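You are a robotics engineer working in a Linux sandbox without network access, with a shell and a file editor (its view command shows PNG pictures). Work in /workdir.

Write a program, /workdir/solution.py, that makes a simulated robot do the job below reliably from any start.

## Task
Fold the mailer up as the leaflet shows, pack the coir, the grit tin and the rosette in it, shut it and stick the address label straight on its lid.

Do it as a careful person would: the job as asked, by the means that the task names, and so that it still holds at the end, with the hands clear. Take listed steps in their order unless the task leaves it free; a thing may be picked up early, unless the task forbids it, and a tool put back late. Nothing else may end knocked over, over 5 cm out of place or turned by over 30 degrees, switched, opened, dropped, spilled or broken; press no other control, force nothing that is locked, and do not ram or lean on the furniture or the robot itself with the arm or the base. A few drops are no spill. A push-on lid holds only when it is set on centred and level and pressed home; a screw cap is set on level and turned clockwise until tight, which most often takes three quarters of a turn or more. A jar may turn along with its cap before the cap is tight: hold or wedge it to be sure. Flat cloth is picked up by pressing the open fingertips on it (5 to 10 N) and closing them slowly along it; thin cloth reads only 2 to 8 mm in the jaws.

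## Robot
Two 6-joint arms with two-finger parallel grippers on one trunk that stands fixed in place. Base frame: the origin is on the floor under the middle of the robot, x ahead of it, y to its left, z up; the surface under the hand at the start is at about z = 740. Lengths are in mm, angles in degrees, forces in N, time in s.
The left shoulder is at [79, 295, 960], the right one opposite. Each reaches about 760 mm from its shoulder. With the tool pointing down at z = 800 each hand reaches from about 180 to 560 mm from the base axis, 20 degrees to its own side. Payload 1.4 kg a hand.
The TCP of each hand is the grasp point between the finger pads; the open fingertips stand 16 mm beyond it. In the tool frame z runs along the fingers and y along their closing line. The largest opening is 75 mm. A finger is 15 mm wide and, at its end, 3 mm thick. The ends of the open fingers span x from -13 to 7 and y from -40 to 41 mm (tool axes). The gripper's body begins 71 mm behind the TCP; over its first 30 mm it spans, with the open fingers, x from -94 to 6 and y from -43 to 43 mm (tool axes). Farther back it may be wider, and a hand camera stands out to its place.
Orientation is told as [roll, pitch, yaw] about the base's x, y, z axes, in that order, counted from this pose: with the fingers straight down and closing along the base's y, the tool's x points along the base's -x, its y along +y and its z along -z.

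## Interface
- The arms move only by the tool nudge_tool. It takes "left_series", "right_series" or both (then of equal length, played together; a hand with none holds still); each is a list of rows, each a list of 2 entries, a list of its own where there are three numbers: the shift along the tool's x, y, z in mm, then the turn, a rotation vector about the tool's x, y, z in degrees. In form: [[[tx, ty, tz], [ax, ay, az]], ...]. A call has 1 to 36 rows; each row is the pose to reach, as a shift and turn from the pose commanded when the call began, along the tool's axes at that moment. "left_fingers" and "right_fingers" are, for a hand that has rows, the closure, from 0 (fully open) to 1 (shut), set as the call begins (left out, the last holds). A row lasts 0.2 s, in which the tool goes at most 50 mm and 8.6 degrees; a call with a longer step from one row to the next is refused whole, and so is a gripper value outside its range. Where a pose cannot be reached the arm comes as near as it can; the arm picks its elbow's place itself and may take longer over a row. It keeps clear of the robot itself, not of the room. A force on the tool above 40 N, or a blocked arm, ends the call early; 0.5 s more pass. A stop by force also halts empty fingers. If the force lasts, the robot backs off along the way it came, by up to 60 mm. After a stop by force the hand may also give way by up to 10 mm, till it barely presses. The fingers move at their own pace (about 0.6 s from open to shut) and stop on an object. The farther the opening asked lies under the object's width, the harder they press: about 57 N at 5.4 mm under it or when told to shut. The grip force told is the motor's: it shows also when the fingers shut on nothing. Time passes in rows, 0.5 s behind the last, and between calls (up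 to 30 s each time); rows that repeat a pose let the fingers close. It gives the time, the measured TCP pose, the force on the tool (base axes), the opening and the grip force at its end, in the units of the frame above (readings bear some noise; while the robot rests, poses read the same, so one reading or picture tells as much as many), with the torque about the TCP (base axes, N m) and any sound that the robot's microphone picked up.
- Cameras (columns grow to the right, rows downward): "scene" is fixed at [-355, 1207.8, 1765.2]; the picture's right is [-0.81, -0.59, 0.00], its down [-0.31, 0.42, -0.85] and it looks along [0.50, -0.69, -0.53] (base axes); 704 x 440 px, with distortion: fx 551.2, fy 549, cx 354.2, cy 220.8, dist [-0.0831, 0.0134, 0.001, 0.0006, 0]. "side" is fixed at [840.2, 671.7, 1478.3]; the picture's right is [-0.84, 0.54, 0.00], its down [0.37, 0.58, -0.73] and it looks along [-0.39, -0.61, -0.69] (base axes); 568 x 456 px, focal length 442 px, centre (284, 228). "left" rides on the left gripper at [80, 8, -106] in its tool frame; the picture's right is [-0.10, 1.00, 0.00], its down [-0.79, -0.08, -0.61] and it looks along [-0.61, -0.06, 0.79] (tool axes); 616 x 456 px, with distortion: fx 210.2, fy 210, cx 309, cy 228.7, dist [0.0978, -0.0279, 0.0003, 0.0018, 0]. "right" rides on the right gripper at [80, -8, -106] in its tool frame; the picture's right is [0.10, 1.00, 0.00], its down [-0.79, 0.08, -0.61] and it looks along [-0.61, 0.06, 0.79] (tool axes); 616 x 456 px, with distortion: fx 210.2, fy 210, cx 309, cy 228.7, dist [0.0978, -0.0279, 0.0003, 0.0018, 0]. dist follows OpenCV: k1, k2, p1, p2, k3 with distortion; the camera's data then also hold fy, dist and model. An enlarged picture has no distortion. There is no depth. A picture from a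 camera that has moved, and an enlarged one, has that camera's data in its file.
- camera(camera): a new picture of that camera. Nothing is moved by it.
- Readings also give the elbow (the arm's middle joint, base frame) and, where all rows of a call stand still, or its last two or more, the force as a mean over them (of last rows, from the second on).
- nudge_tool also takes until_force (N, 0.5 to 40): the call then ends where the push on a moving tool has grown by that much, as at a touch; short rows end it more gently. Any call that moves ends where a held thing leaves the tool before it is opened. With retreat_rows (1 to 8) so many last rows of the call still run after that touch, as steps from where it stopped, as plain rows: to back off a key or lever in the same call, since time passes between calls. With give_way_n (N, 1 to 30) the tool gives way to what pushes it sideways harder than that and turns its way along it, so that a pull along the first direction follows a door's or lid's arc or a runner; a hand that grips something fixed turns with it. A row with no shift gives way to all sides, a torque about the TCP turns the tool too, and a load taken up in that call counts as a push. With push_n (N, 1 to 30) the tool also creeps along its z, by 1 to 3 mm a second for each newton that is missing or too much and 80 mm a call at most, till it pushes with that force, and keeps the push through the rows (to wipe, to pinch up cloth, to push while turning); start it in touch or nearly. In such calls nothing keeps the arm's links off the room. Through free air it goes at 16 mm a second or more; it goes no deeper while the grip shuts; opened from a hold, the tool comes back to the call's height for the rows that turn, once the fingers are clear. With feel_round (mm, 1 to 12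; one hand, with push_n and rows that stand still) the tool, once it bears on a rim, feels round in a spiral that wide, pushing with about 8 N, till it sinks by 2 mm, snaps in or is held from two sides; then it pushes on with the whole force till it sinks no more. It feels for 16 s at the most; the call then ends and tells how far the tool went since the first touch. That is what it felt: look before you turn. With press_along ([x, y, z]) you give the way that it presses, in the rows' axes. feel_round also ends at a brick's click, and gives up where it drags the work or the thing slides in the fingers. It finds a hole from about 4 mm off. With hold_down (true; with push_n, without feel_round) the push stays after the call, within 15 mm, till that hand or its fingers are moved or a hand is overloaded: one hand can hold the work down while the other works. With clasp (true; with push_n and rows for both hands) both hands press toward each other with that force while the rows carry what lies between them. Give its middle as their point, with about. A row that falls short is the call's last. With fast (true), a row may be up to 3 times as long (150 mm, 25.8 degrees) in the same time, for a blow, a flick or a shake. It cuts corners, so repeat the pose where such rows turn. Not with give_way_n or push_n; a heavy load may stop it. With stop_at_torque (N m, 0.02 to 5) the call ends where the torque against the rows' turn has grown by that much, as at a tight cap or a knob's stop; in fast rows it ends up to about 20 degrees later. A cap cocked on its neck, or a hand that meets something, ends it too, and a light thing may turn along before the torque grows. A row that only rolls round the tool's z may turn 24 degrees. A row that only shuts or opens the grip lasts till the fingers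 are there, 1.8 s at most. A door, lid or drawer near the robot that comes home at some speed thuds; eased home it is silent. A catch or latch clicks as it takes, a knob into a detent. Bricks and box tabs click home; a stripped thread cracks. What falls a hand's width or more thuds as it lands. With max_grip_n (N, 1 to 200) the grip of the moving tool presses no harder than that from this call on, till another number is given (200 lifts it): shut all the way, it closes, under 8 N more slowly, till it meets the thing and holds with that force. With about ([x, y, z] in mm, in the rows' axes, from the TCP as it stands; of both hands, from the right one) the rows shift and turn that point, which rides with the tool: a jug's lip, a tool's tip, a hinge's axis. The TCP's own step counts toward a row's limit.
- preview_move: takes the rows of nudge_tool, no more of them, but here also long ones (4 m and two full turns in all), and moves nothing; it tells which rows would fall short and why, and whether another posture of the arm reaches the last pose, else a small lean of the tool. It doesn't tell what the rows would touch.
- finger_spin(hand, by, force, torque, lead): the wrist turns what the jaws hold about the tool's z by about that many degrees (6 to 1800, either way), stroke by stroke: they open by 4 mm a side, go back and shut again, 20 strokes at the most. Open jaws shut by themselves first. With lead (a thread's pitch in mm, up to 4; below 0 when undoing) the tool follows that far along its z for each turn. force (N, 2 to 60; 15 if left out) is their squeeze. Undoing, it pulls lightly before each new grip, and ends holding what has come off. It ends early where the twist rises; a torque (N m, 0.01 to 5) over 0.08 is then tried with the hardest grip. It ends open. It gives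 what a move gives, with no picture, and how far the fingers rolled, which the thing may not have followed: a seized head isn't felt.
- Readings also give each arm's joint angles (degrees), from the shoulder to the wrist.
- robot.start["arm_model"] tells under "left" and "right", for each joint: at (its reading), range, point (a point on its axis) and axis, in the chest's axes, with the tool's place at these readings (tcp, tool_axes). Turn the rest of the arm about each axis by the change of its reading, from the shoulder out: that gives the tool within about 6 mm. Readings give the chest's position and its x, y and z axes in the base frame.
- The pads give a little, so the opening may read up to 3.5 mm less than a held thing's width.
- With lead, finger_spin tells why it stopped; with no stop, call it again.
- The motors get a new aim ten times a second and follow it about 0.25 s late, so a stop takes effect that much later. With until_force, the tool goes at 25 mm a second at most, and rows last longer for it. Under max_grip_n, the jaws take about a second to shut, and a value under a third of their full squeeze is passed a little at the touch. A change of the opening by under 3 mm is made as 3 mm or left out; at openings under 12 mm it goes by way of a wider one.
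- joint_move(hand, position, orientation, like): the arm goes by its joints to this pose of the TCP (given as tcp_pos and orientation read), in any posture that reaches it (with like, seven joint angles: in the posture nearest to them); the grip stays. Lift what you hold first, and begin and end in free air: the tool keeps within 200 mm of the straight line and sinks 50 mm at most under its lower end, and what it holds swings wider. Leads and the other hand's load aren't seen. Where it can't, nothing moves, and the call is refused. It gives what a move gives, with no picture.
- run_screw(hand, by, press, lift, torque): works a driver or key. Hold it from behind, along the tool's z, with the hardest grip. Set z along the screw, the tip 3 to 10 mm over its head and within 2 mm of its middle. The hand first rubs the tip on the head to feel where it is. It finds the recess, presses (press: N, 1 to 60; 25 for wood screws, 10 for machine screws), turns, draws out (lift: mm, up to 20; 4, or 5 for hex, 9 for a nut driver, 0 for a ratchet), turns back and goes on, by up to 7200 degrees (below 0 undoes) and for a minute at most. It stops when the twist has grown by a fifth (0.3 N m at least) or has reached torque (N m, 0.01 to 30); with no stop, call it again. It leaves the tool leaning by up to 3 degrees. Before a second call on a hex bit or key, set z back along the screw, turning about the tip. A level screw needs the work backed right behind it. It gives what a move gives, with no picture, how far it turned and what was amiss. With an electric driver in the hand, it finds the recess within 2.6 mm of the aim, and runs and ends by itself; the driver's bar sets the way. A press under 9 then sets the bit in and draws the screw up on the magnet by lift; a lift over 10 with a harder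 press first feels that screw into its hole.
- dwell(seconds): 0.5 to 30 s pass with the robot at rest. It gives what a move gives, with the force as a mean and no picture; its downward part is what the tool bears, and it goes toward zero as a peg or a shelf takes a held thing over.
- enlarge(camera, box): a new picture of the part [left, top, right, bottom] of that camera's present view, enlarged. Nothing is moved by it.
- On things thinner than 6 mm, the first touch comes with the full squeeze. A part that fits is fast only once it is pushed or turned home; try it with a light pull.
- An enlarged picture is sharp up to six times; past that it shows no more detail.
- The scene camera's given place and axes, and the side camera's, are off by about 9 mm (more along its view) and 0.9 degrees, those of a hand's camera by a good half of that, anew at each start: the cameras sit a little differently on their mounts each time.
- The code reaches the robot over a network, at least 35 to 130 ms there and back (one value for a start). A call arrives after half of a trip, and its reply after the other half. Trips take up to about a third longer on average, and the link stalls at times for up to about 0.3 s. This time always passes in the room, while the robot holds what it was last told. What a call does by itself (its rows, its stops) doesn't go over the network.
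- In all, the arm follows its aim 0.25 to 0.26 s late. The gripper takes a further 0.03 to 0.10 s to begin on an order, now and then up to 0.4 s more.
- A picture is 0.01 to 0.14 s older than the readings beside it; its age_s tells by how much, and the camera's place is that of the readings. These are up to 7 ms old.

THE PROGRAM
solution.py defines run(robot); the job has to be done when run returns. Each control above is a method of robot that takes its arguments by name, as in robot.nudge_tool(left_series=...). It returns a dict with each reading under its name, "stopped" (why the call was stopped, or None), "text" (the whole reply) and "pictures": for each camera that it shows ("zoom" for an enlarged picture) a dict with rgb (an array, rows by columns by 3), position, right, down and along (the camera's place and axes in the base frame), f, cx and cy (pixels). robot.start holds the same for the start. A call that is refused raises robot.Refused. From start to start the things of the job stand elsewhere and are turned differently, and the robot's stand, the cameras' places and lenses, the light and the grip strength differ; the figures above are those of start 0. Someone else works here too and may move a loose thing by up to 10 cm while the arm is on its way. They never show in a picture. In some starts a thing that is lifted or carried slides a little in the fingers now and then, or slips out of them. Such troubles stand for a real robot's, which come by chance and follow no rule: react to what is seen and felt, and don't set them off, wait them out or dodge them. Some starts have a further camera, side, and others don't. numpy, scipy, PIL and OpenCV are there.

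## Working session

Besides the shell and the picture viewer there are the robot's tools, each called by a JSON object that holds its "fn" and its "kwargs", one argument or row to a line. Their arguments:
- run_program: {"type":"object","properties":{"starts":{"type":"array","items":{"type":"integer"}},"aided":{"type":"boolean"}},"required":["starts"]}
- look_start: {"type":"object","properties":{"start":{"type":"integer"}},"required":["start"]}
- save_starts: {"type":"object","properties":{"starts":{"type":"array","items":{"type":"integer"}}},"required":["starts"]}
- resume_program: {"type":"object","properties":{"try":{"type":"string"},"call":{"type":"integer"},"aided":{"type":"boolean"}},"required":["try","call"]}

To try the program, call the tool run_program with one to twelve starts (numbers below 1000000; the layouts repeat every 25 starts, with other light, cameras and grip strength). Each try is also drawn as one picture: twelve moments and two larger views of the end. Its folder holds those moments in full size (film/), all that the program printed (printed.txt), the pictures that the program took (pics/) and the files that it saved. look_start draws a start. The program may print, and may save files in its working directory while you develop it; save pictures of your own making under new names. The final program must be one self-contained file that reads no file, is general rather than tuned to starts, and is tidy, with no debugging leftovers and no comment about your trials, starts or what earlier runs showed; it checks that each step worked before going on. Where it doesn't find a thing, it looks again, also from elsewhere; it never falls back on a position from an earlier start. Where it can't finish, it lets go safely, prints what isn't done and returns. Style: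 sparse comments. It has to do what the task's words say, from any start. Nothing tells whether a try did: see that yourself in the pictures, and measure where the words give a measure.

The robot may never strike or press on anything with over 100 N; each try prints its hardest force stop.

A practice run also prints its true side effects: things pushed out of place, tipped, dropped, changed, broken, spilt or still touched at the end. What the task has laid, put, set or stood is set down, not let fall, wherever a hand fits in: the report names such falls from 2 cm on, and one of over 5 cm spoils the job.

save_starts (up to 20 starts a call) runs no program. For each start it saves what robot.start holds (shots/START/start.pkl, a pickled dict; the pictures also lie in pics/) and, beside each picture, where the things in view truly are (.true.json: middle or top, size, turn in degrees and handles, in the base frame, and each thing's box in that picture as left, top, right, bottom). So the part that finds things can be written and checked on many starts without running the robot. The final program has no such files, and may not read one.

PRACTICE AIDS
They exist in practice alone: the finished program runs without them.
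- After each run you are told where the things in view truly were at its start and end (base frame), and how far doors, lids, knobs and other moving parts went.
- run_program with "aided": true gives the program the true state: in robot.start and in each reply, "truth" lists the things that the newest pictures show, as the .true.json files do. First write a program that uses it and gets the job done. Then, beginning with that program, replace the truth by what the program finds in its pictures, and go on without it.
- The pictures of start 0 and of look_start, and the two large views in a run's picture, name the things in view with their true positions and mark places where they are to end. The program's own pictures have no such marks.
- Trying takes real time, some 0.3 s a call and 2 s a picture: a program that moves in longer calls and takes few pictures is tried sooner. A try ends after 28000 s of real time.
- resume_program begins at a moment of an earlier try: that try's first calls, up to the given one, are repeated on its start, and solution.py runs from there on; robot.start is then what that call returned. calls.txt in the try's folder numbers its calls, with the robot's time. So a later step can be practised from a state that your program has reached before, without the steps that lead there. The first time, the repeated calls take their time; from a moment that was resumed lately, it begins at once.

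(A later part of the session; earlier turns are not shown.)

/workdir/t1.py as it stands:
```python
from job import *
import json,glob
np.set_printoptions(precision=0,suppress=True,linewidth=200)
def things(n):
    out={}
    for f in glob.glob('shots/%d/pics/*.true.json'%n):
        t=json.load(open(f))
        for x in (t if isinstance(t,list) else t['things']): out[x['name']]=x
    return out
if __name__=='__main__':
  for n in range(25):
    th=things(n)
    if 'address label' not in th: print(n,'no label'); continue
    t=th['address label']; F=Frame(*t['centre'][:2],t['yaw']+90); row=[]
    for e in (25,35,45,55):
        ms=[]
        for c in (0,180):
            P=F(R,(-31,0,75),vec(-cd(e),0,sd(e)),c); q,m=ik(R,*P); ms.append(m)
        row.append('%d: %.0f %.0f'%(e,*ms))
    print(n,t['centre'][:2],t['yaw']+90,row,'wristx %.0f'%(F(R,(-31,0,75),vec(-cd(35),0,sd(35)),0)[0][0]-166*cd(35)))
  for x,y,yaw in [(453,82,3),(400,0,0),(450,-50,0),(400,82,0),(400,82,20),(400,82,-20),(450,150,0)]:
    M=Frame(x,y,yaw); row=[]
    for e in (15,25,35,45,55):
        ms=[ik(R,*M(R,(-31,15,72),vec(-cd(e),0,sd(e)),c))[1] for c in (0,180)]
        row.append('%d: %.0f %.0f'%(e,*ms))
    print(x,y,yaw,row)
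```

```bash
cd /workdir && cat -n see.py && cat kin.py
```

```text
     1	from kin import *
     2	class Cam:
     3	    def __init__(s,p):
     4	        s.rgb=p['rgb']; s.o=vec(*p['position'])
     5	        s.R=Rotation.from_matrix(np.stack([p['right'],p['down'],p['along']],1)).as_matrix()
     6	        s.f=vec(p['f'],p.get('fy',p['f'])); s.c=vec(p['cx'],p['cy']); s.dist=vec(*p.get('dist',[0]*5))
     7	        I=np.log(s.rgb.astype(np.float32)+12); s.tone=I.mean(2); s.warm=I[...,0]-I[...,2]
     8	        grey=(cv2.blur(s.warm,(3,3))<.2)&(s.tone<4.8)
     9	        s.arm=cv2.dilate(cv2.morphologyEx(grey.astype(np.uint8),cv2.MORPH_OPEN,np.ones((7,7))),np.ones((9,9)))
    10	        s.img=np.dstack([s.tone,1.6*cv2.GaussianBlur(s.warm,(0,0),.7),s.arm.astype(np.float32)])
    11	    def px(s,X):
    12	        d=(X-s.o)@s.R; z=np.maximum(d[...,2],1); x,y=np.clip(d[...,0]/z,-1.9,1.9),np.clip(d[...,1]/z,-1.9,1.9)
    13	        k1,k2,p1,p2,k3=s.dist; r=np.minimum(x*x+y*y,3.2); g=1+k1*r+k2*r*r+k3*r**3
    14	        return np.stack([x*g+2*p1*x*y+p2*(r+2*x*x),y*g+p1*(r+2*y*y)+2*p2*x*y],-1)*s.f+s.c
    15	    def ray(s,uv):
    16	        K=np.array([[s.f[0],0,s.c[0]],[0,s.f[1],s.c[1]],[0,0,1]])
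    17	        n=cv2.undistortPointsIter(np.array(uv,float).reshape(-1,1,2),K,s.dist,None,None,(3,40,1e-8))[:,0]
    18	        return (np.c_[n,np.ones(len(n))]@s.R.T).reshape(*np.shape(uv)[:-1],3)
    19	    def on(s,uv,z): r=s.ray(uv); return s.o+r*(z-s.o[2])/r[...,2:]
    20	    def at(s,uv,img=None):
    21	        m=uv.reshape(len(uv),-1,2).astype(np.float32); img=s.img if img is None else img
    22	        v=cv2.remap(img,m[...,0],m[...,1],cv2.INTER_LINEAR,borderValue=(0,0,1) if img is s.img else 0)
    23	        return v.reshape(*uv.shape[:-1],*img.shape[2:])
    24	def mirrored(P): return P+[(a,-b) for a,b in P[::-1]]
    25	# name: parent, a point of the hinge, its axis, the flat outline
    26	PARTS={'base':(None,(0,0),(0,1,0),mirrored([(-64,103),(64,103)])),
    27	 'front':('base',(-64,0),(0,1,0),mirrored([(-133.5,100),(-64,100)])),
    28	 'back':('base',(64,0),(0,-1,0),mirrored([(64,100),(133,100)])),
    29	 'lid':('back',(133,0),(0,-1,0),mirrored([(133,93),(258,93)])),
    30	 'tuck':('lid',(258,0),(0,-1,0),mirrored([(258,87),(298,87),(309,84),(317,76),(320,65)]))}
    31	for g,k in ((1,'left'),(-1,'right')):
    32	    for n,(parent,b,P) in {
    33	        'front ear':('front',100,[(-67,100),(-67,157),(-71,161),(-116,161),(-128.5,136),(-131,100)]),
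    34	        'back ear':('back',100,[(67,100),(67,157),(71,161),(116,161),(128.5,136),(131,100)]),
    35	        'wing':('lid',93,[(135,93),(136,100),(144,117),(161,137),(188,154),(230,154),(251,93)]),
    36	        'outer':('base',103,[(-66,103),(-66,173),(66,173),(66,103)]),
    37	        'top':(k+' outer',172,[(-63,172),(-63,179),(63,179),(63,172)]),
    38	        'inner':(k+' top',179,[(-62,179),(-58.5,246),(58.5,246),(62,179)])}.items():
    39	        PARTS[k+' '+n]=(parent,(0,g*b),(g,0,0),[(a,g*v) for a,v in P])
    40	NAMES=list(PARTS)
    41	def chain(n): return [n]+chain(PARTS[n][0]) if n else []
    42	MOVES=np.array([[m in chain(n) for m in NAMES] for n in NAMES])
    43	CUT,CREASE,SLOT=0,1,2
    44	def edgelets():
    45	    E=[]
    46	    def add(i,u,v,kind,out):
    47	        n=max(1,round(np.linalg.norm(v-u)/13))
    48	        E.extend(np.r_[i,kind,u+(v-u)*(j+.5)/n,0,(v-u)/n,0,out,0] for j in range(n))
    49	    def along(n,u,v): return all(abs(np.cross(np.r_[w-PARTS[n][1],0],PARTS[n][2])[2])<1.5 for w in (u,v))
    50	    for i,n in enumerate(NAMES):
    51	        P=np.array(PARTS[n][3],float)
    52	        for u,v in zip(P,np.roll(P,-1,0)):
    53	            out=unit([u[1]-v[1],v[0]-u[0]]); out*=np.sign(out@(u-P.mean(0)))
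    54	            if i and along(n,u,v): add(i,u,v,CREASE,out)
    55	            elif np.linalg.norm(u-v)>7.5 and not any(PARTS[m][0]==n and along(m,u,v) for m in NAMES): add(i,u,v,CUT,out)
    56	    for a in (-34,34):
    57	        for b in (-96.7,96.7):
    58	            add(0,vec(a-12,b),vec(a+12,b),SLOT,vec(0,1))
    59	            for e in (-1,1): add(0,vec(a+13.2*e,b-1.2),vec(a+13.2*e,b+1.2),CUT,vec(-e,0))
    60	    E=np.array(E)
    61	    return E[:,0].astype(int),E[:,1].astype(int),E[:,2:5],E[:,5:8],E[:,8:]
    62	PANEL,KIND,MID,SPAN,OUT=edgelets()
    63	def sides(P):
    64	    P=np.array(P,float); N=(np.roll(P,-1,0)-P)[:,::-1]*(1,-1); N/=np.linalg.norm(N,axis=1)[:,None]
    65	    N*=np.sign(((P-P.mean(0))*N).sum(1))[:,None]
    66	    return N,(N*P).sum(1)
    67	SIDES=[sides(PARTS[n][3]) for n in NAMES]
    68	class Mailer:
    69	    def __init__(s,o,R,A={}): s.o=vec(*o); s.R=np.array(R); s.A={n:A.get(n,0.) for n in NAMES}
    70	    def copy(s): return Mailer(s.o,s.R,s.A)
    71	    def panels(s):
    72	        P={}
    73	        for n,(parent,p,axis,_) in PARTS.items():
    74	            Rp,tp=P[parent] if parent else (s.R,s.o+1.5*s.R[:,2]); Q=rv(vec(*axis)*s.A[n]); p=vec(*p,0)
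    75	            P[n]=Rp@Q,tp+Rp@(p-Q@p)
    76	        return np.array([v[0] for v in P.values()]),np.array([v[1] for v in P.values()])
    77	    def edges(s,eye):
    78	        "middles and spans of the edge pieces, on the faces that are turned to the eye"
    79	        Q,t=s.panels(); Qe=Q[PANEL]; turn=lambda V:np.einsum('nij,nj->ni',Qe,V)
    80	        X=turn(MID)+t[PANEL]; N=Qe[:,:,2]
    81	        return X+1.5*N*np.sign(((eye-X)*N).sum(1))[:,None],turn(SPAN)
    82	    def hidden(s,eye,X,slack=5):
    83	        out=np.zeros(len(X),bool); far=np.linalg.norm(X-eye,axis=1)
    84	        for Q,t,(N,c) in zip(*s.panels(),SIDES):
    85	            e=(eye-t)@Q; x=(X-t)@Q; k=e[2]/(e[2]-x[:,2]+1e-9); hit=e[:2]+(x[:,:2]-e[:2])*k[:,None]
    86	            out|=(k>0)&((1-k)*far>slack)&(abs(x[:,2])>1.6)&((hit@N.T-c).max(1)<1.5)
    87	        return out
    88	def smooth(P,sigma,order=0):
    89	    return gaussian_filter1d(P,sigma,1,order=order,mode='nearest')
    90	def profiles(cam,box,reach):
    91	    "for each visible edge piece, how much the picture looks like it at each distance across it"
    92	    X,T=box.edges(cam.o); U=cam.px(X[:,None]+T[:,None]*np.linspace(-.4,.4,7)[:,None]); u=U[:,3]; t=U[:,6]-U[:,0]
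    93	    size=np.linalg.norm(t,axis=1); n=t[:,::-1]*(1,-1)/(size[:,None]+1e-9); H,W=cam.tone.shape
    94	    ok=~box.hidden(cam.o,X)&(abs(u-(W/2,H/2))<(W/2-4,H/2-4)).all(1)&((X-cam.o)@cam.R[:,2]>30)&(size>.5)
    95	    i=np.flatnonzero(ok); d=np.arange(-reach,reach+.1,.5)
    96	    if not len(i): return i,u[i],n[i],d,np.zeros((0,len(d))),0
    97	    P=cam.at(U[i,None]+n[i,None,None]*d[:,None,None]).mean(2)
    98	    step=2*np.linalg.norm(smooth(P[...,:2],1.6,1),axis=2)
    99	    scale=np.linalg.norm(cam.px(X[i]+box.panels()[0][PANEL[i]].transpose(0,2,1)[:,0]*OUT[i,:1]+box.panels()[0][PANEL[i]].transpose(0,2,1)[:,1]*OUT[i,1:2])-u[i],axis=1)
   100	    widths=np.array([2.5,4,6,9]); pick=abs(np.log(widths/(4.5*scale[:,None]+1e-3))).argmin(1)
   101	    valley=np.stack([w*w*smooth(P[...,0],w,2) for w in widths])[pick,np.arange(len(i))]
   102	    flat=(KIND[i]==SLOT)|(KIND[i]==CREASE)&(abs(np.array(list(box.A.values())))[PANEL[i]]<15)
   103	    g=np.where(flat[:,None],np.maximum(valley,0)/np.where(KIND[i]==SLOT,.12,.02)[:,None],step/.05)
   104	    peak=(g>=np.roll(g,1,1))&(g>np.roll(g,-1,1))&(smooth(P[...,2],2)<.02)
   105	    apart=u[i,None]-u[i]; across=abs((apart*n[i]).sum(2)); along=abs((apart*t[i]).sum(2))/size[i]
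   106	    piled=((across<2.5)&(along<.3*(size[i]+size[i,None]))&(abs(n[i]@n[i].T)>.9)).sum(1)
   107	    return i,u[i],n[i],d,peak*g*g/(1+g*g)*(np.minimum(1,.3+size[i]/8)/piled)[:,None],((cam.at(u[i,None])[:,0,2]<.1)/piled).sum()
   108	def twists(box,X,i):
   109	    "motion of points of the panels for a unit of each of the mailer's parameters"
   110	    Q,t=box.panels(); J=np.zeros((len(X),3,5+len(NAMES))); J[:,:,:3]=np.eye(3)
   111	    for k in range(3): J[:,:,3+k]=np.cross(np.eye(3)[k],X-box.o)*np.pi/180
   112	    for k,n in enumerate(NAMES[1:],1):
   113	        J[:,:,5+k]=np.cross(Q[k]@PARTS[n][2],X-t[k]-Q[k]@(*PARTS[n][1],0))*np.pi/180*MOVES[PANEL[i],k][:,None]
   114	    return J
   115	def grad(cam,X,n): return np.stack([((cam.px(X+e*.1)-cam.px(X))*n).sum(1)*10 for e in np.eye(3)],1)
   116	def fit(cam,box,B,sigmas=(6,4,2.5,1.5,1,.8),z=None):
   117	    """Moves the mailer onto the picture's edges. The columns of B are the changes of
   118	    (x, y, z, turn about x, y, z, hinge angles) that one standard deviation allows."""
   119	    z=np.zeros(B.shape[1]) if z is None else z; now=moved(box,B@z)
   120	    for sigma in sigmas:
   121	        i,u,n,d,g,count=profiles(cam,now,int(2.5*sigma+8))
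   122	        if len(i)<8: return box,0.,0
   123	        X=now.edges(cam.o)[0][i]; J=np.einsum('ni,nij->nj',grad(cam,X,n),twists(now,X,i))@B; z0=z
   124	        for _ in range(6):
   125	            w=g*np.exp(-.5*((d-(J@(z-z0))[:,None])/sigma)**2); total=w.sum(1)
   126	            aim=(w@d)/(total+1e-9)+J@z0; k=total/(total+.3)/max(sigma,1.5)**2
   127	            z=np.linalg.solve(J.T*k@J+np.eye(len(z)),J.T*k@aim)
   128	        now=moved(box,B@z)
   129	    good=(g*np.exp(-.5*((d-(J@(z-z0))[:,None])/sigma)**2)).max(1)
   130	    now.info=J.T*k@J; now.good=(i,good); now.z=z; now.res=aim-J@z; now.u=u
   131	    return now,good.sum()-z@z/4,count
   132	def moved(box,v): return Mailer(box.o+v[:3],rv(v[3:6])@box.R,{n:box.A[n]+a for n,a in zip(NAMES,np.r_[0,v[6:]])})
   133	def about(box,point,shift,turn):
   134	    "parameter changes for shifts and for turns about a point"
   135	    B=np.zeros((5+len(NAMES),6)); B[:3,:3]=np.eye(3)*shift; B[3:6,3:]=np.eye(3)*turn
   136	    B[:3,3:]=np.cross(np.eye(3),box.o-point).T*np.radians(turn)
   137	    return B
   138	def likeness(cam,box):
   139	    i,u,n,d,g,count=profiles(cam,box,6)
   140	    return (g*np.exp(-d*d/4)).max(1,initial=0).sum()-.15*count
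   141	def follow(cam,box,shift=8,tilt=0,**loose):
   142	    """The mailer as a picture shows it, from a guess that may be off by the given spreads.
   143	    Also gives the share of edges found and the spread that is left to each angle."""
   144	    hinges=[loose.get(n.replace(' ','_'),1.5) for n in NAMES[1:]]; rigid=about(box,box.o,1,1)*(shift,shift,2*tilt,tilt,tilt,shift/2.5)
   145	    B=np.c_[about(box,cam.o,1,.3),rigid,np.eye(5+len(NAMES))[:,6:]*hinges]; e=np.eye(B.shape[1])
   146	    def worth(z): return likeness(cam,moved(box,B@z))-z@z/4
   147	    def refine(z,sigmas):
   148	        now=fit(cam,box,B,sigmas,z)[0]
   149	        return getattr(now,'z',z)
   150	    starts=[0*e[0]]+[g*e[k] for k in (6,7,9,10,11) for g in (-1.3,1.3) if norm(B[:,k])>2]
   151	    z=max((refine(z,(6,3.5,2,1.2)) for z in starts),key=worth)
   152	    for _ in range(2):
   153	        for k,spread in enumerate(hinges,12):
   154	            if spread>4:
   155	                best=max((z+e[k]*(v-z[k]) for v in np.arange(-2.6,2.7,max(3/spread,.09))),key=worth)
   156	                if abs(best[k]-z[k])*spread>2: z=max(z,refine(best,(2,1.2)),key=worth)
   157	        z=max(z,refine(z,(4,2.5,1.5,1)),key=worth)
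   158	    now,score,count=fit(cam,box,B,(1,.8),z)
   159	    if not count: return box,0,None
   160	    doubt=np.sqrt(np.diag(B[:,6:]@np.linalg.inv(now.info+e)[6:,6:]@B[:,6:].T))
   161	    found=moved(box,B[:,6:]@now.z[6:])
   162	    found.good=now.good  #D
   163	    return found,score/(count+20),doubt
   164	def draw(cam,box,scale=1):
   165	    im=cv2.resize(cam.rgb,None,fx=scale,fy=scale,interpolation=cv2.INTER_CUBIC); X,T=box.edges(cam.o); ok=~box.hidden(cam.o,X)&((X-cam.o)@cam.R[:,2]>30)
   166	    good=dict(zip(*box.good)) if hasattr(box,'good') else {}
   167	    for j in np.flatnonzero(ok):
   168	        a,b=(cam.px(X[j]+np.outer([-.25,.25],T[j]))+.5)*scale-.5
   169	        cv2.line(im,tuple((a*16).astype(int)),tuple((b*16).astype(int)),(0,255,0) if good.get(j,0)>.3 else (255,0,255),1,cv2.LINE_AA,4)
   170	    return im
   171	def fingertips(cam,guess):
   172	    "where the dark fingers end in a hand's picture, near the guessed pixels"
   173	    out=[]; k=4
   174	    for u in np.round(guess).astype(int):
   175	        crop=cam.rgb[u[1]-30:u[1]+45,u[0]-40:u[0]+40].astype(np.float32)
   176	        red=cv2.resize(cv2.GaussianBlur(crop[...,0],(0,0),.6),None,fx=k,fy=k,interpolation=cv2.INTER_CUBIC)
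   177	        level=(np.percentile(red[-60:],8)+np.median(red[:160]))/2
   178	        for _ in range(2):
   179	            dark=cv2.morphologyEx((red<level).astype(np.uint8),cv2.MORPH_OPEN,np.ones((7,7)))
   180	            n,label=cv2.connectedComponents(dark); low=label[-1][label[-1]>0]
   181	            if not len(low): return None
   182	            ys,xs=np.nonzero(label==np.bincount(low).argmax()); y=ys.min(); x=xs[ys<y+3*k].mean()
   183	            if not (4*k<=y<54*k and 8*k<x<72*k): return None
   184	            level=(np.percentile(red[y+5*k:y+20*k,int(x)-3*k:int(x)+3*k],15)+np.median(red[y-4*k:y+4*k,int(x)-8*k:int(x)+8*k]))/2
   185	        out.append(u+(-40,-30)+(vec(x,y-.5)+.5)/k-.5)
   186	    return np.array(out)
   187	def overhead(cam,z,x,y,step,img=None):
   188	    "The picture laid on the level plane at z; rows run along x and columns along y."
   189	    X,Y=np.meshgrid(np.arange(*x,step),np.arange(*y,step),indexing='ij'); P=np.dstack([X,Y,X*0+z])
   190	    return cam.at(np.where(((P-cam.o)@cam.R[:,2]>20)[...,None],cam.px(P),-9),img)
   191	def blank_guesses(cam,count=3):
   192	    "Places at which the outline of the flat blank parts greyer card from warmer wood."
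   193	    V=cv2.resize(overhead(cam,TABLE+3,(0,900),(-500,600),2.),None,fx=.5,fy=.5,interpolation=cv2.INTER_AREA)
   194	    G=np.dstack(np.gradient(cv2.GaussianBlur(V[...,1],(0,0),1.2))); G*=(cv2.dilate(V[...,2],np.ones((3,3)))<.1)[...,None]/(norm(G,2)[...,None]+.03)
   195	    G=cv2.GaussianBlur(G.astype(np.float32),(0,0),1); found=[]; cut=(KIND==CUT)&(PANEL>0)
   196	    for yaw in range(-48,49,3):
   197	        Q=rv((0,0,yaw))[:2,:2]; K=np.zeros((171,171,2),np.float32); i=np.round(MID[cut,:2]@Q.T/4).astype(int)+85
   198	        np.add.at(K,(i[:,0],i[:,1]),OUT[cut,:2]@Q.T)
   199	        S=sum(cv2.filter2D(G[...,c],-1,K[...,c],borderType=cv2.BORDER_CONSTANT) for c in (0,1))[50:145,70:190]
   200	        r,c=np.unravel_index(S.argmax(),S.shape); found.append((S.max(),201+4*r,-219+4*c,yaw))
   201	    best=[]
   202	    for f in sorted(found)[::-1]:
   203	        if all(norm(vec(*f[1:])-b[1:])>12 for b in best): best.append(f)
   204	    return [Mailer((x,y,TABLE),rv((0,0,yaw))) for _,x,y,yaw in best[:count]]
   205	def ring(r,z): return [(r*cd(a),r*sd(a),z) for a in range(0,360,15)]
   206	def slab(a,b,*heights): return [(u*a/2,v*b/2,z) for u in (-1,1) for v in (-1,1) for z in heights]
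   207	SHAPES={'coir':vec(*slab(64,44,1,22)),'grit tin':vec(*ring(25,22)),'rosette':vec(*ring(25,21),*ring(13,31),*ring(14,8)),'label':vec(*slab(92,100,0))}
   208	FAN=vec(*ring(1,0))[:,:2]
   209	def blobs(cam,name):
   210	    "Outlines of the patches that have a thing's colour, judged against the wood's."
   211	    I=np.log(cv2.GaussianBlur(cam.rgb,(0,0),.7)+12.); r,g,b=(I-np.median(I[cam.warm>=min(.5,cam.warm.max())],0)).transpose(2,0,1); green=g-.6*r-.4*b
   212	    masks=[green>.14] if name=='coir' else [green<-.11] if name=='rosette' else [(b-r>.34)&(b>v)&(green<.2) for v in (-.4,-.1,.2,.5)]
   213	    for mask in masks:
   214	        mask=cv2.morphologyEx(mask.astype(np.uint8),cv2.MORPH_OPEN,np.ones((2,2)),anchor=(0,0))
   215	        mask=cv2.morphologyEx(np.roll(mask,(1,1),(0,1)),cv2.MORPH_CLOSE,np.ones((3,3)))
   216	        yield from (c[:,0] for c in cv2.findContours(mask,cv2.RETR_EXTERNAL,cv2.CHAIN_APPROX_NONE)[0] if len(c)>20)
   217	def find(cam,name,z):
   218	    "Places (x, y, yaw) at which a thing that stands at height z fits the picture, each with its misfit in mm."
   219	    shape=SHAPES[name]; found=[]
   220	    def outline(v): return cam.px(shape@rv((0,0,v[2])).T+(*v[:2],z))
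   221	    for blob in blobs(cam,name):
   222	        X=cam.on(blob.mean(0),z+shape[:,2].mean()); scale=norm(X-cam.o)/cam.f[0]; reach=(blob@FAN.T).max(0)
   223	        if not (120<X[0]<780 and abs(X[1])<760 and (X-cam.o)@cam.R[:,2]>0): continue
   224	        if not .5<cv2.contourArea(cv2.convexHull(blob))/cv2.contourArea(cv2.convexHull(outline((*X[:2],0)).astype(np.float32)))<1.7: continue
   225	        def misfit(v): return np.r_[((outline(v)@FAN.T).max(0)+v[3]-reach)*scale,v[3]*2]
   226	        turns={'coir':(0,45,90,135),'label':(-60,-20,20,60)}.get(name,(0,))
   227	        best=min((least_squares(misfit,(*X[:2],yaw,0),loss='soft_l1',x_scale=(1,1,1,.5),max_nfev=25) for yaw in turns),key=lambda f:f.cost)
   228	        found.append((np.sqrt(np.mean(best.fun**2)),vec(*best.x[:2],(best.x[2]+90)%180-90)))
   229	    return sorted(found,key=lambda f:f[0])
   230	def hanging(dx,dy,turn,kink,sag,curl):
   231	    "The corners of a label's free parts in the axes of the corner that is held."
   232	    o,Q=vec(dx,dy-11,0),rv(UP*turn)@rv((0,kink,0)); corners=[]; end=30.7*vec(cd(curl),-sd(curl))
   233	    for column,bend in enumerate((0,sag,curl)):
   234	        Q=Q@rv((-bend,0,0)); line=[end+(30.7,0),(30.7,0),(0,0)]+[end*(-1,1)]*(column>0)
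   235	        corners+=[o+Q@(x,y,z) for x,z in line for y in (0,33.3)]; o=o+Q@(0,33.3,0)
   236	    return np.array(corners)
   237	def slip(cam,bend,Q):
   238	    "Shift and turn of a label that hangs from a corner at bend with the axes Q, or None."
   239	    mean,spread=vec(0,0,0,13,9,2),vec(5,5,6,6,5,2)
   240	    def outline(z): return cam.px(hanging(*mean+spread*z[:6])@Q.T+bend+UP*z[6]*2)
   241	    first=outline(np.zeros(7)); free=FAN@unit(cam.px(bend-15*Q[:,0])-first.mean(0))<.55; found=[]
   242	    for blob in blobs(cam,'label'):
   243	        if cv2.contourArea(blob)>1500 and norm(blob.mean(0)-first.mean(0))<70:
   244	            reach=(blob@FAN.T).max(0)
   245	            found.append(least_squares(lambda z:np.r_[((outline(z)@FAN.T).max(0)-reach)[free],z],np.zeros(7),loss='soft_l1'))
   246	    best=min(found,key=lambda f:f.cost,default=None)
   247	    print('slip costs',[f.cost for f in found])  #D
   248	    return spread[:3]*best.x[:3] if best and best.cost<14 else None
   249	def table_end(cam):
   250	    "The y at which the wood ends on the right, where a wall may stand."
   251	    V=overhead(cam,TABLE,(230,700),(-850,-400),5.); known=V[...,2]<.1; warm=V[...,1]
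   252	    wood=(known&(warm>.7*np.percentile(warm[known],90))).sum(0)-.4*known.sum(0)
   253	    return -850+5*np.cumsum(wood).argmin()
import numpy as np, cv2
from scipy.spatial.transform import Rotation
from scipy.optimize import least_squares
from scipy.ndimage import gaussian_filter1d
L,R='left','right'
SG={L:1,R:-1}
OTHER={L:R,R:L}
TABLE=740.
def vec(*v): return np.array(v,float)
def norm(v,axis=None): return np.linalg.norm(v,axis=axis)
def unit(v): return np.asarray(v,float)/norm(v)
def sd(a): return np.sin(np.radians(a))
def cd(a): return np.cos(np.radians(a))
def rv(v): return cv2.Rodrigues(np.radians(vec(*v)))[0]
def logR(Q): return np.degrees(Rotation.from_matrix(Q).as_rotvec())
UP=vec(0,0,1)
DOWN=np.diag([-1.,1,-1])
TIP=vec(1,0,16)
EDGE=vec(7,0,16)
LIMITS=vec((-148,173),(-88,118),(2,175),(-88,88),(2,178),(-118,118))
STIFFNESS=vec(280,400,400,25,15,10)
def fk(h,q):
    "Points and axes of the six joints, then the TCP, and the tool's axes."
    y=300*SG[h]
    P=vec((60,y,919),(80,y,960),(80,y,1224),(325,y,1284),(325,y,1210),(325,y,1174.7),(281,y,1043.7))
    A=vec((0,0,-SG[h]),(0,1,0),(0,1,0),(0,1,0),(SG[h],0,0),(0,0,SG[h])); T=DOWN
    for i,angle in enumerate(q-vec(0,0,90,90,90,0)):
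        Q=rv(A[i]*angle); P[i+1:]=P[i]+(P[i+1:]-P[i])@Q.T; A[i+1:]=A[i+1:]@Q.T; T=Q@T
    return P,A,T
def ik(h,p,T):
    "Joint angles for a pose, and the margin that is left to the limits."
    W=p+T@(-44,0,-166.3)-(60,300*SG[h],960); az=np.degrees(np.arctan2(W[1],W[0])); Q=rv((0,0,-az)); W=Q@W; T=Q@T
    pitch=np.degrees(np.arctan2(-T[0,2],-T[2,2])); side=np.degrees(np.arcsin(np.clip(T[1,2],-1,1)))
    x,z=W[0]-20+74*sd(pitch),W[2]+74*cd(pitch); upper,fore,far=264,np.hypot(245,60),np.hypot(x,z)
    bend=np.degrees(np.arccos(np.clip((far**2-upper**2-fore**2)/(2*upper*fore),-1,1)))
    q2=np.degrees(np.arctan2(x,z)-np.arctan2(fore*sd(bend),upper+fore*cd(bend))); q3=bend+13.76
    Q=(rv((0,pitch,0))@rv((side,0,0))).T@T@DOWN
    q=vec(-SG[h]*az,q2,q3,180+pitch-q2-q3,90+SG[h]*side,SG[h]*np.degrees(np.arctan2(Q[1,0],Q[0,0])))
    return q,min((q-LIMITS[:,0]).min(),(LIMITS[:,1]-q).min(),(upper+fore-far)/2)
def axes(z,x):
    z=unit(z); x=unit(x-z*(x@z))
    return np.stack([x,np.cross(z,x),z],1)
# An arm's errors: joint offsets, shift and turn of its foot, shift and turn of its camera.
SPREAD=np.repeat([1.,2.5,4,.6,7,.5],3)
def true_pose(h,q,err):
    P,A,T=fk(h,q); sag=np.zeros(6)
    sag[3:5]=.0045*np.cross(A[3:5],P[6]+T@(-35,0,-95)-P[3:5])@-UP
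    P,A,T=fk(h,q+err[:6]+sag); Q=rv(err[9:12])
    return P[1]+err[6:9]+Q@(P[6]-P[1]),Q@T
def read_pose(h,pose,err,rounds=2):
    "What the readings show when the tool truly is at this pose."
    p,T=pose
    for _ in range(rounds):
        q=ik(h,p,T)[0]; P,A,T0=fk(h,q); p1,T1=true_pose(h,q,err); p,T=pose[0]+P[6]-p1,T0@T1.T@pose[1]
    return p,T
```

```bash
cd /workdir && cat dev.py dry.py t9.py solution_play.py ed.py bs sg; ls
```

```text
import sys, pickle, glob, os, traceback
from bot import *
from PIL import Image
np.set_printoptions(precision=1,suppress=True,linewidth=200)
FULL={'front':'front wall','back':'back wall','lid':'lid','tuck':'tuck flap'}
for k in SG: FULL.update({k+' '+a:k+' '+b for a,b in [('front ear',)*2,('back ear',)*2,('wing','lid wing'),('outer','outer wall'),('top','wall top'),('inner','inner wall')]})
def extra(r): return [l for l in r['text'].split('\n') if l and not l.startswith(('left_','right_','chest','time_s','left joints','right joints','head pan'))]
def short(n): return n if ' ' not in n else n[0].upper()+(''.join(w[0] for w in n.split()[1:]) if 'ear' in n else n.split()[1][:3])
def true_things(th,X=lambda p:p):
    def rim(c,yaw,a,b,z): return [X(vec(*c[:2],0)+rv(UP*yaw)@(u*a/2,v*b/2,740+z)) for u in np.linspace(-1,1,9) for v in np.linspace(-1,1,9) if max(abs(u),abs(v))==1]
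    t=th['address label']; P=rim(t['centre']+rv(UP*(t['yaw']+90))[:,0]*37.7,t['yaw'],120,118,77)
    t=th['grit tin']; P+=rim(t['centre'],t['yaw'],100,260,9)+rim(t['centre'],t['yaw'],60,215,42)
    return np.array(P)
SABOTAGE=()
class Dev(Bot):
    n=0; clicks=0; gauge=None; seen={}; done='second_side'
    def __init__(s,robot):
        s.th={}; s.note(robot.start); super().__init__(robot)
    def note(s,r):
        for t in r.get('truth',[]): s.th[t['name']]=t
        if r.get('truth'):
            s.fresh={t['name'] for t in r['truth']}
            if 'mailer' not in s.fresh and 'mailer' in s.th:
                Q,t=Mailer((0,0,0),np.eye(3),s.angles()).panels(); A,Bq=[],[]
                for n in ('front','back','left outer','right outer','lid'):
                    if 'mailer '+FULL[n] in s.fresh:
                        P=np.array(PARTS[n][3]); i=NAMES.index(n); A.append(complex(*(Q[i]@(*(P.min(0)+P.max(0))/2,0)+t[i])[:2])); Bq.append(complex(*s.th['mailer '+FULL[n]]['centre'][:2]))
                if len(A)>1 and np.std(A)>25:
                    A,Bq=np.array(A),np.array(Bq); k=((Bq-Bq.mean())*np.conj(A-A.mean())).sum(); k/=abs(k); c=Bq.mean()-k*A.mean()
                    s.th['mailer']=dict(s.th['mailer'],centre=[c.real,c.imag,741],yaw=np.degrees(np.angle(k))-90,tilt=0)
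    def call(s,name,**kw):
        s.n+=1; r=super().call(name,**kw); s.note(r)
        if name=='preview_move': return r
        f=sys._getframe(1)
        while f.f_back and f.f_code.co_filename.endswith(('bot.py','dev.py')): via=f.f_code.co_name; f=f.f_back
        notes=[e[:6]+'..'+e[e.find('(row'):][:90] if 'out of reach' in e else e[:110] for e in extra(r) if 'stops so far' not in e and (name not in ('camera','enlarge') or 'heard' in e)]
        hands=[h for h in SG if h+'_series' in kw]
        if hands or notes:
            T=s.truth() if s.gauge else Frame(380,0,0); out='%d %s:%d %s'%(s.n,f.f_code.co_name,f.f_lineno,via[:4])
            for h in hands: out+=' %s %d %d %d F %d %d %d w%.3g'%(h[0].upper(),*T.local(h,s.tip(h)).round(),*(T.axes(h).T@s.force(h)).round(),round(s.width(h),1))
            if s.gauge:
                if not hasattr(s,'told'): s.told={}
                now=s.angles()|{'x':T.o[0],'y':T.o[1],'yaw':T.yaw,'tilt':s.th['mailer']['tilt']}
                for n,a in now.items():
                    if abs(a-s.told.get(n,0))>=2: s.told[n]=a; out+=' %s=%.0f'%(short(n),a)
            t=s.th.get('address label')
            if t and 'address label' in s.fresh and s.gauge and f.f_code.co_name in ('peel','stick','press','dab'):
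                F=s.seen['label'] if f.f_code.co_name=='peel' else T; now='lab %d %d %d r%.0f t%.0f %s'%(*F.local(L,s.X(t['centre'])),t['yaw']+90-F.yaw,t['tilt'],t.get('foot_top_z',''))
                if now!=getattr(s,'lab',''): s.lab=now; out+=' '+now
            print(out,*['!! '+e for e in notes])
        return r
    def judge(s,h,cam,shift,tilt,loose,box,share):
        true=s.model() if s.gauge else box; f=sys._getframe(2)
        while f.f_code.co_filename.endswith('eye.py'): f=f.f_back
        os.makedirs('looks',exist_ok=True); pickle.dump((h,cam.rgb,cam.o,cam.R,cam.f,cam.c,cam.dist,s.box,shift,tilt,loose,true,[n for n,f in FULL.items() if 'mailer '+f in s.fresh]),open('looks/%03d.pkl'%s.n,'wb'))
        print('%d %s:%d LOOK %s q%.2f err %d %d r%.1f t%.0f'%(s.n,f.f_code.co_name,f.f_lineno,h[0].upper(),share,*(true.R.T@(box.o-true.o))[:2].round(),logR(true.R.T@box.R)[2],norm(logR(true.R.T@box.R)[:2])),' '.join('%s=%.0f/%.0f%s'%(short(n),box.A[n],true.A[n],'' if 'mailer '+FULL[n] in s.fresh else '?') for n in NAMES[1:] if loose.get(n.replace(' ','_'),0)>3 or abs(box.A[n]-true.A[n])>6 and 'mailer '+FULL[n] in s.fresh))
    def judge_thing(s,name,place,cam):
        t=s.th.get('address label' if name=='label' else name); os.makedirs('looks',exist_ok=True); pickle.dump((name,cam.rgb,cam.o,cam.R,cam.f,cam.c,cam.dist,t and s.X(t['centre'])),open('looks/%03d%s.pkl'%(s.n,name[0]),'wb'))
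        if place is None or t is None: return print(s.n,'SPY',name,place and place.o[:2])
        print(s.n,'SPY',name,'err',(place.o-s.X(t['centre']))[:2].round(1),'r%.1f'%((place.yaw-t['yaw']-90*(name=='label')-logR(s.gauge[0])[2]+90)%180-90) if name in ('coir','label') else '',t['centre'],t['tilt'])
    def sabotage(s,h):
        k=int(os.getcwd().split('start')[-1]); hit=k%25 in SABOTAGE and h==s.first and not hasattr(s,'spoilt')
        if hit: s.spoilt=1; print('SABOTAGE')
        return hit
    def true_things(s):
        import t1
        here=os.getcwd(); os.chdir('/workdir'); th=t1.things(int(here.split('start')[-1])%25); os.chdir(here)
        return true_things(th,s.X)
    def set_gauge(s,box):
        if 'mailer' not in s.th: return
        m=s.th['mailer']; Q=box.R@rv((0,0,-m['yaw']-90)); s.gauge=Q,box.o-Q@(*m['centre'][:2],740); print('gauge',box.o[:2]-m['centre'][:2],logR(Q)[2].round(1))
    def X(s,p): return s.gauge[0]@p+s.gauge[1] if s.gauge else vec(*p)
    def truth(s):
        m=s.th['mailer']; return Frame(*s.X(m['centre'])[:2],m['yaw']+90+logR(s.gauge[0])[2])
    def angles(s): return {n:s.th['mailer '+f]['now'] for n,f in FULL.items() if 'mailer '+f in s.th}
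    def st(s,M,tag,h,*names,at=TIP,side=None):
        if 'mailer' not in s.th: return print(tag,h[0],M.local(h,s.tip(h,at)).round(),'F',s.force(h).round(),'w%.0f'%s.width(h))
        T=s.truth(); d=M.R.T@(T.o-M.o); full=lambda n:'mailer '+FULL.get(n,FULL.get((side or h)+' '+n))
        A=' '.join('%s=%s'%(''.join(w[0] for w in n.split()) if ' ' in n else n[:3],'%.0f'%s.th[full(n)]['now'] if full(n) in s.fresh else '?') for n in names)
        print(tag,h[0],M.local(h,s.tip(h,at)).round().astype(int),'F',(M.axes(h).T@s.force(h)).round().astype(int),'w%.0f'%s.width(h),A,'M %.0f %.0f r%.0f t%.0f'%(*d[:2],T.yaw-M.yaw,s.th['mailer']['tilt']))
    def all(s): print('  ALL',' | '.join(f"{n} {a:.0f}" for n,a in s.angles().items() if abs(a)>2),'| M',s.truth().o[:2],'%.0f'%s.truth().yaw)
    def pic(s,cam,name=None):
        p=s.call('camera',camera=cam)['pictures'][cam]
        if name: Image.fromarray(p['rgb']).save(name+'.png')
        return p
    def zoom(s,cam,X,w,name):
        if not hasattr(s,'cams'): s.cams={}
        if cam not in s.cams: s.cams[cam]=Cam(s.pic(cam))
        c=s.cams[cam].px(X); H,W=s.cams[cam].rgb.shape[:2]; h=w*H/W; x=np.clip(c[0],w,W-w); y=np.clip(c[1],h,H-h)
        Image.fromarray(s.call('enlarge',camera=cam,box=[int(x-w),int(y-h),int(x+w),int(y+h)])['pictures']['zoom']['rgb']).save(name+'.png')
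    def model(s):
        T=s.truth(); m=s.th['mailer']; box=Mailer(T.o,T.R,s.angles())
        if m['tilt'] or any(s.th.get(k,{'centre':[0,0,0]})['centre'][2]>746 for k in ('mailer','mailer front wall') if k in s.fresh and s.th[k].get('now',0)<3):
            def off(v):
                b=Mailer(T.o+v[:3],T.R@rv(v[3:]),box.A); Q,t=b.panels(); out=[]
                for n,f in [('base',0),*FULL.items()]:
                    k='mailer '+f if f else 'mailer'
                    if k in s.fresh and n.split()[-1] in ('base','front','back','outer','inner','top'):
                        P=np.array(PARTS[n][3]); i=NAMES.index(n); out+=list(Q[i]@(*(P.min(0)+P.max(0))/2,0)+t[i]-s.X(s.th[k]['centre']))
                return np.r_[out,v*.05]
            v=least_squares(off,np.zeros(6)).x; box=Mailer(T.o+v[:3],T.R@rv(v[3:]),box.A)
        return box
    def keep(s,h,tag):
        shot=s.shot(h); pickle.dump((shot.h,shot.cam.rgb,*shot.place(s.err[h]),s.model(),[n for n,f in FULL.items() if 'mailer '+f in s.fresh]),open('/workdir/keep/%s_%s.pkl'%(os.getcwd().split('/')[-1][:3]+'%d'%s.last['time_s'],tag),'wb'))
    def keep_label(s,h,tag):
        cam=s.shot(h).view(s.err); Image.fromarray(cam.rgb).save(tag+'.png'); t=s.th['address label']
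        pickle.dump((cam.rgb,cam.o,cam.R,cam.f,cam.c,cam.dist,s.pose(R),s.slew,s.box,s.model(),s.X(t['centre']),t),open('/workdir/keep/label_%s_%s.pkl'%(os.getcwd().split('/')[-1][:3],tag),'wb'))
    def __getstate__(s): return {k:v for k,v in s.__dict__.items() if k!='robot'}
def key(r): return '/workdir/ck/%.1f_%.1f_%.1f.pkl'%(r['time_s'],*r['left_tcp_pos'][:2])
def mark(B,stage):
    B.stage=stage; os.makedirs('/workdir/ck',exist_ok=True); pickle.dump(B,open(key(B.last),'wb')); print('== %s /%d t=%.0f'%(stage,B.n,B.last['time_s']))
def begin(robot):
    sys.stdout=open('log.txt','w',buffering=1)
    if robot.start['time_s']==0: B=Dev(robot); B.stage=None; return B
    now=vec(robot.start['time_s'],*robot.start['left_tcp_pos'][:2]); far=lambda f: round(norm((vec(*map(float,f.split('/')[-1][:-4].split('_')))-now)*(.5,1,1)),2)
    fs=[f for f in glob.glob('/workdir/ck/*.pkl') if far(f)<3]
    if not fs:
        f=max([f for f in glob.glob('/workdir/ck/*.pkl') if float(f.split('/')[-1].split('_')[0])<now[0]],key=os.path.getmtime); print('older',f)
        B=pickle.load(open(f,'rb')); B.robot=robot; B.last=robot.start; B.note(robot.start); B.sync(L,R); return B
    B=pickle.load(open(min(fs,key=far),'rb')); B.robot=robot; return B
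def play(robot,steps,until=None,first=None,tries=2):
    import job
    B=begin(robot); flat=[(f.__name__,g) for g,fs in steps.items() for f in fs]; names=[n for n,g in flat]
    if B.stage=='end': B.stage=B.done and names[names.index(B.done)+1]
    if first: B.stage=first
    i=names.index(B.stage) if B.stage else 0; fails={}
    while i<len(flat):
        n,g=flat[i]; mark(B,n)
        if n==until: return
        try: getattr(job,n)(B); B.done=n; i+=1
        except Exception as e:
            if not isinstance(e,Failed): print('CRASH',traceback.format_exc()[-700:])
            print('FAILED',n,e); B.all(); fails[g]=fails.get(g,0)+1
            for h in SG: B.pic(h,'z%d%s'%(sum(fails.values()),h[0]))
            try:
                job.release(B)
                if fails[g]>=tries: return print('GAVE UP')
                if B.first: job.take_stock(B)
            except Exception as e: return print('FAILED stock',e)
            i=names.index(steps[g][0].__name__)
    mark(B,'end')
"dry run of stages: IK margins by line for given places"
import sys, job, eye, bot, dev, t1, collections, model
from job import *
class Fake(Bot):
    clicks=property(lambda s:len(s.rows),lambda s,v:None)
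    def __init__(s,box,first,th=None):
        s.err={h:np.zeros(18) for h in SG}; s.cmd={h:parked(h) for h in SG}; s.pressed={}; s.packed=set(); s.wall=-900; s.stop=None; s.box=box; s.first=first; s.rows=[]; s.both=[]; s.w={L:0,R:0}
        s.last={L+'_moment':[-9,0,0],R+'_moment':[9,0,0]}; th=th or t1.things(13)
        s.seen={k:Frame(*th[n]['centre'][:2],th[n]['yaw']+90*(k=='label')) for k,n in zip(FOOT,('coir','grit tin','rosette','address label'))}
    def pose(s,h): return s.cmd[h]
    def force(s,h): return vec(0,0,30)
    def width(s,h): return 70 if sys._getframe(1).f_code.co_name=='pry' else 9 if sys._getframe(1).f_code.co_name in("seat","stroke","palm") else 50
    def feel(s,h,force=8): s.cmd[h]=lifted(s.cmd[h],-8)
    def reaches(s,h,pose): return True
    def judge_thing(s,*a): pass
    def pic(s,*a): pass
    def sabotage(s,h): return False
    keep_label=pic
    def send(s,rows,jaws=None,**k):
        f=sys._getframe(1)
        while not f.f_code.co_filename.endswith('job.py'): f=f.f_back
        s.w.update(jaws or {})
        for i in range(len(next(iter(rows.values())))): s.both.append(('%s:%d'%(f.f_code.co_name,f.f_lineno),*[rows[h][i] if h in rows else s.cmd[h] for h in SG],dict(s.w)))
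        for h,w in rows.items(): s.cmd[h]=w[-1]; s.rows+=[('%s:%d%s'%(f.f_code.co_name,f.f_lineno,h[0].upper()),h,p,s.w[h],s.box.copy()) for p in w]
        return True
def nolook(B,h,*a,**k):
    if B.box.A['back']>95 and B.box.A['front']>80: B.box.A['back']=90
    return B.place
job.look=eye.look=nolook; job.glance=lambda *a,**k:True
job.holding=lambda *a:True; STAGES=[f for fs in STEPS.values() for f in fs]
job.front_edge=lambda *a:50
job.need=lambda *a:None
job.scout=lambda *a:None; job.held_label=lambda *a:np.zeros(3); job.spy=lambda *a,**k:None; Fake.shot=lambda s,h:type("S",(),{"view":lambda s,e:None})()
def close_in(B,h,name,pose,jaws): B.travel({h:pose(B.seen[name])},{h:jaws}); return B.seen[name]
job.close_in=close_in
def unpacked(B,real=job.unpacked):
    B.shot=lambda h:type('S',(),{'view':lambda s,e:None})(); job.spy=lambda *a,**k:B.place; job.blobs=lambda *a:[]; real(B); return []
job.unpacked=unpacked
def costed(M): M.cost=0; return M
def dry(first,place,stages=None,things=None):
    if things is None: job.spot=lambda B,x,*a,**k:costed(Frame(x,*place))
    B=Fake(Mailer((380,place[0],740),rv(UP*place[1])),first); B.things=things
    for f in stages or STAGES[1:]: f(B)
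    return B
def worst(B,lim=4):
    W={}
    for tag,h,p,w,box in B.rows:
        q,m=ik(h,*p); j=np.minimum(q-LIMITS[:,0],LIMITS[:,1]-q)
        if off_trunk(*p)<0 and off_trunk(*p)<W.get(tag+'T',(0,))[0]: W[tag+'T']=off_trunk(*p),''
        if m<W.get(tag,(lim,))[0]: W[tag]=m,'J%d'%(j.argmin()+1) if j.min()<=m+1e-6 else 'far'
    return ' '.join('%s %.0f%s'%(t,*v) for t,v in W.items())
def arms(B,lim=25):
    W={}
    for tag,pl,pr,w in B.both[::2]: W[tag]=min(W.get(tag,999),model.arms(pl,pr))
    return ' '.join('%s[%d]'%kv for kv in W.items() if kv[1]<lim)
def hands(B,lim=25):
    W={}
    for tag,pl,pr,w in B.both[::2]:
        if norm(pl[0]-pr[0])<330: W[tag]=min(W.get(tag,(999,)),model.hands(pl,w[L],pr,w[R]))
    return ' '.join('%s[%d %s]'%(k,*v) for k,v in W.items() if v[0]<lim)
def room_gaps(B,th,lim=12):
    "the hands' gaps to the feeder, the goods and the table"
    t=th['address label']; F=Frame(*t['centre'][:2],t['yaw']+90).moved(37.7); t=th['grit tin']; G=Frame(*t['centre'][:2],t['yaw']); W={}; packed=False
    for tag,h,p,w,box in B.rows[::2]:
        P,names=model.skin(10*round(w/10)); X=P@p[1].T+p[0]; f=tag.split(':')[0]; packed|=f=='put'
        for k,M,size in (('feeder',F,(60,59,77)),('board',G,(50,130,9)),('goods',G,(30,112,42))):
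            if k!='feeder' and f=='fetch' or k=='goods' and packed: continue
            d=abs((X-M.o)@M.R)-size; d=norm(np.maximum(d,0),1)+np.minimum(d.max(1),0); i=d.argmin()
            if k=='feeder' and f=='peel' and names[i][:3] in ('tip','fin'): continue
            W[tag]=min(W.get(tag,(999,)),(round(d[i]),k+'/'+names[i]))
        far=np.array([n[:3] not in ('tip','fin') for n in names]); W[tag]=min(W[tag] if tag in W else (999,),(round(X[far,2].min()-740),'table'))
    return ' '.join('%s[%d %s]'%(k,*v) for k,v in W.items() if v[0]<lim)
if __name__=='__main__':
    B=dry(L,(40,0)); print(worst(B)); print(arms(B,40)); print(hands(B,35))
from dry import *
import t1,dev,time,sys
from t32 import EDGE_Y
spots=[]; real=job.spot
f=lambda M:'%.0f,%.0f,%.0f'%(*M.o[:2],M.yaw)
for n in (map(int,sys.argv[1:]) if sys.argv[1:] else range(25)):
    th=t1.things(n); m=th['mailer']; t=time.time()
    B=Fake(Mailer((*m['centre'][:2],740),rv(UP*(m['yaw']+90))),L,th); B.things=obstacles(B); job.print=lambda *a:None; out=[]; B.wall=-EDGE_Y[n]
    for st in STAGES[1:]: st(B); out.append(f(B.place))
    print(n,B.first[0],' '.join(o for i,o in enumerate(out) if i==0 or o!=out[i-1]),'|',worst(B,1),'|',arms(B,12),'|',room_gaps(B,th,6),'| wall',min((round(B.off_wall(h,p)),tag) for tag,h,p,w,box in B.rows))
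import sys; sys.path.insert(0,'/workdir')
from dev import *
from job import *
def run(robot): play(robot,STEPS)
import re
class Src:
    def __init__(s,f): s.f=f; s.s=open(f).read()
    def rep(s,a,b,cnt=1):
        assert a in s.s,a
        s.s=s.s.replace(a,b,cnt); s.save()
    def func(s,name,new):
        m=re.search(r'^def %s\(.*?(?=^\S|\Z)'%name,s.s,re.S|re.M); assert m,name
        s.s=s.s[:m.start()]+new.lstrip('\n')+s.s[m.end():]; s.save()
    def save(s): open(s.f,'w').write(s.s)
J,E,BOT,SEE=Src('job.py'),Src('eye.py'),Src('bot.py'),Src('see.py')
#!/bin/bash
n=${1:-$(ls /workdir/runs | tail -1 | cut -c1-3)}
for d in /workdir/runs/${n}_*; do echo "## $(basename $d) $(grep '^==' $d/log.txt | tail -1) stops:$(grep -c 'passed its limit' $d/log.txt) short:$(grep -c 'short by' $d/log.txt)"; grep -A1 "FAILED" $d/log.txt | cut -c1-330; grep -A30 Traceback $d/printed.txt | tail -4; done
#!/bin/bash
# sg run_start from [to]
sed -n "/== $2/,/== ${3:-zzz}/p" /workdir/runs/$(ls /workdir/runs | grep "^$1\$")/log.txt | sed 's/(1 is at the shoulder)//; s/(the readings are from after.*//; s/; the commanded pose is now.*//; s/the force on the tool passed its limit/FORCE/; s/stopped in row/row/' | cut -c1-${W:-170}
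__pycache__
bot.py
bs
build.py
cat.py
chk.py
ck
core.py
crop.py
dev.py
dry.py
ed.py
eye.py
final.py
hits.py
job.py
job_bak.py
job_old.py
keep
kin.py
lg
lib0.py
lint.py
model.py
mont.py
p1.py
p2.py
p3.py
p4.py
pics
plotlay.py
runs
see.py
sg
shots
solution.py
solution_play.py
start0
steps.py
t1.py
t10.py
t11.py
t12.py
t13.py
t14.py
t15.py
t16.py
t17.py
t18.py
t19.py
t2.py
t20.py
t21.py
t22.py
t23.py
t24.py
t25.py
t26.py
t3.py
t30.py
t31.py
t32.py
t33.py
t34.py
t35.py
t36.py
t37.py
t38.py
t39.py
t4.py
t40.py
t41.py
t42.py
t5.py
t50.py
t51.py
t6.py
t7.py
t8.py
t9.py
v
vis.py
xl.py
```

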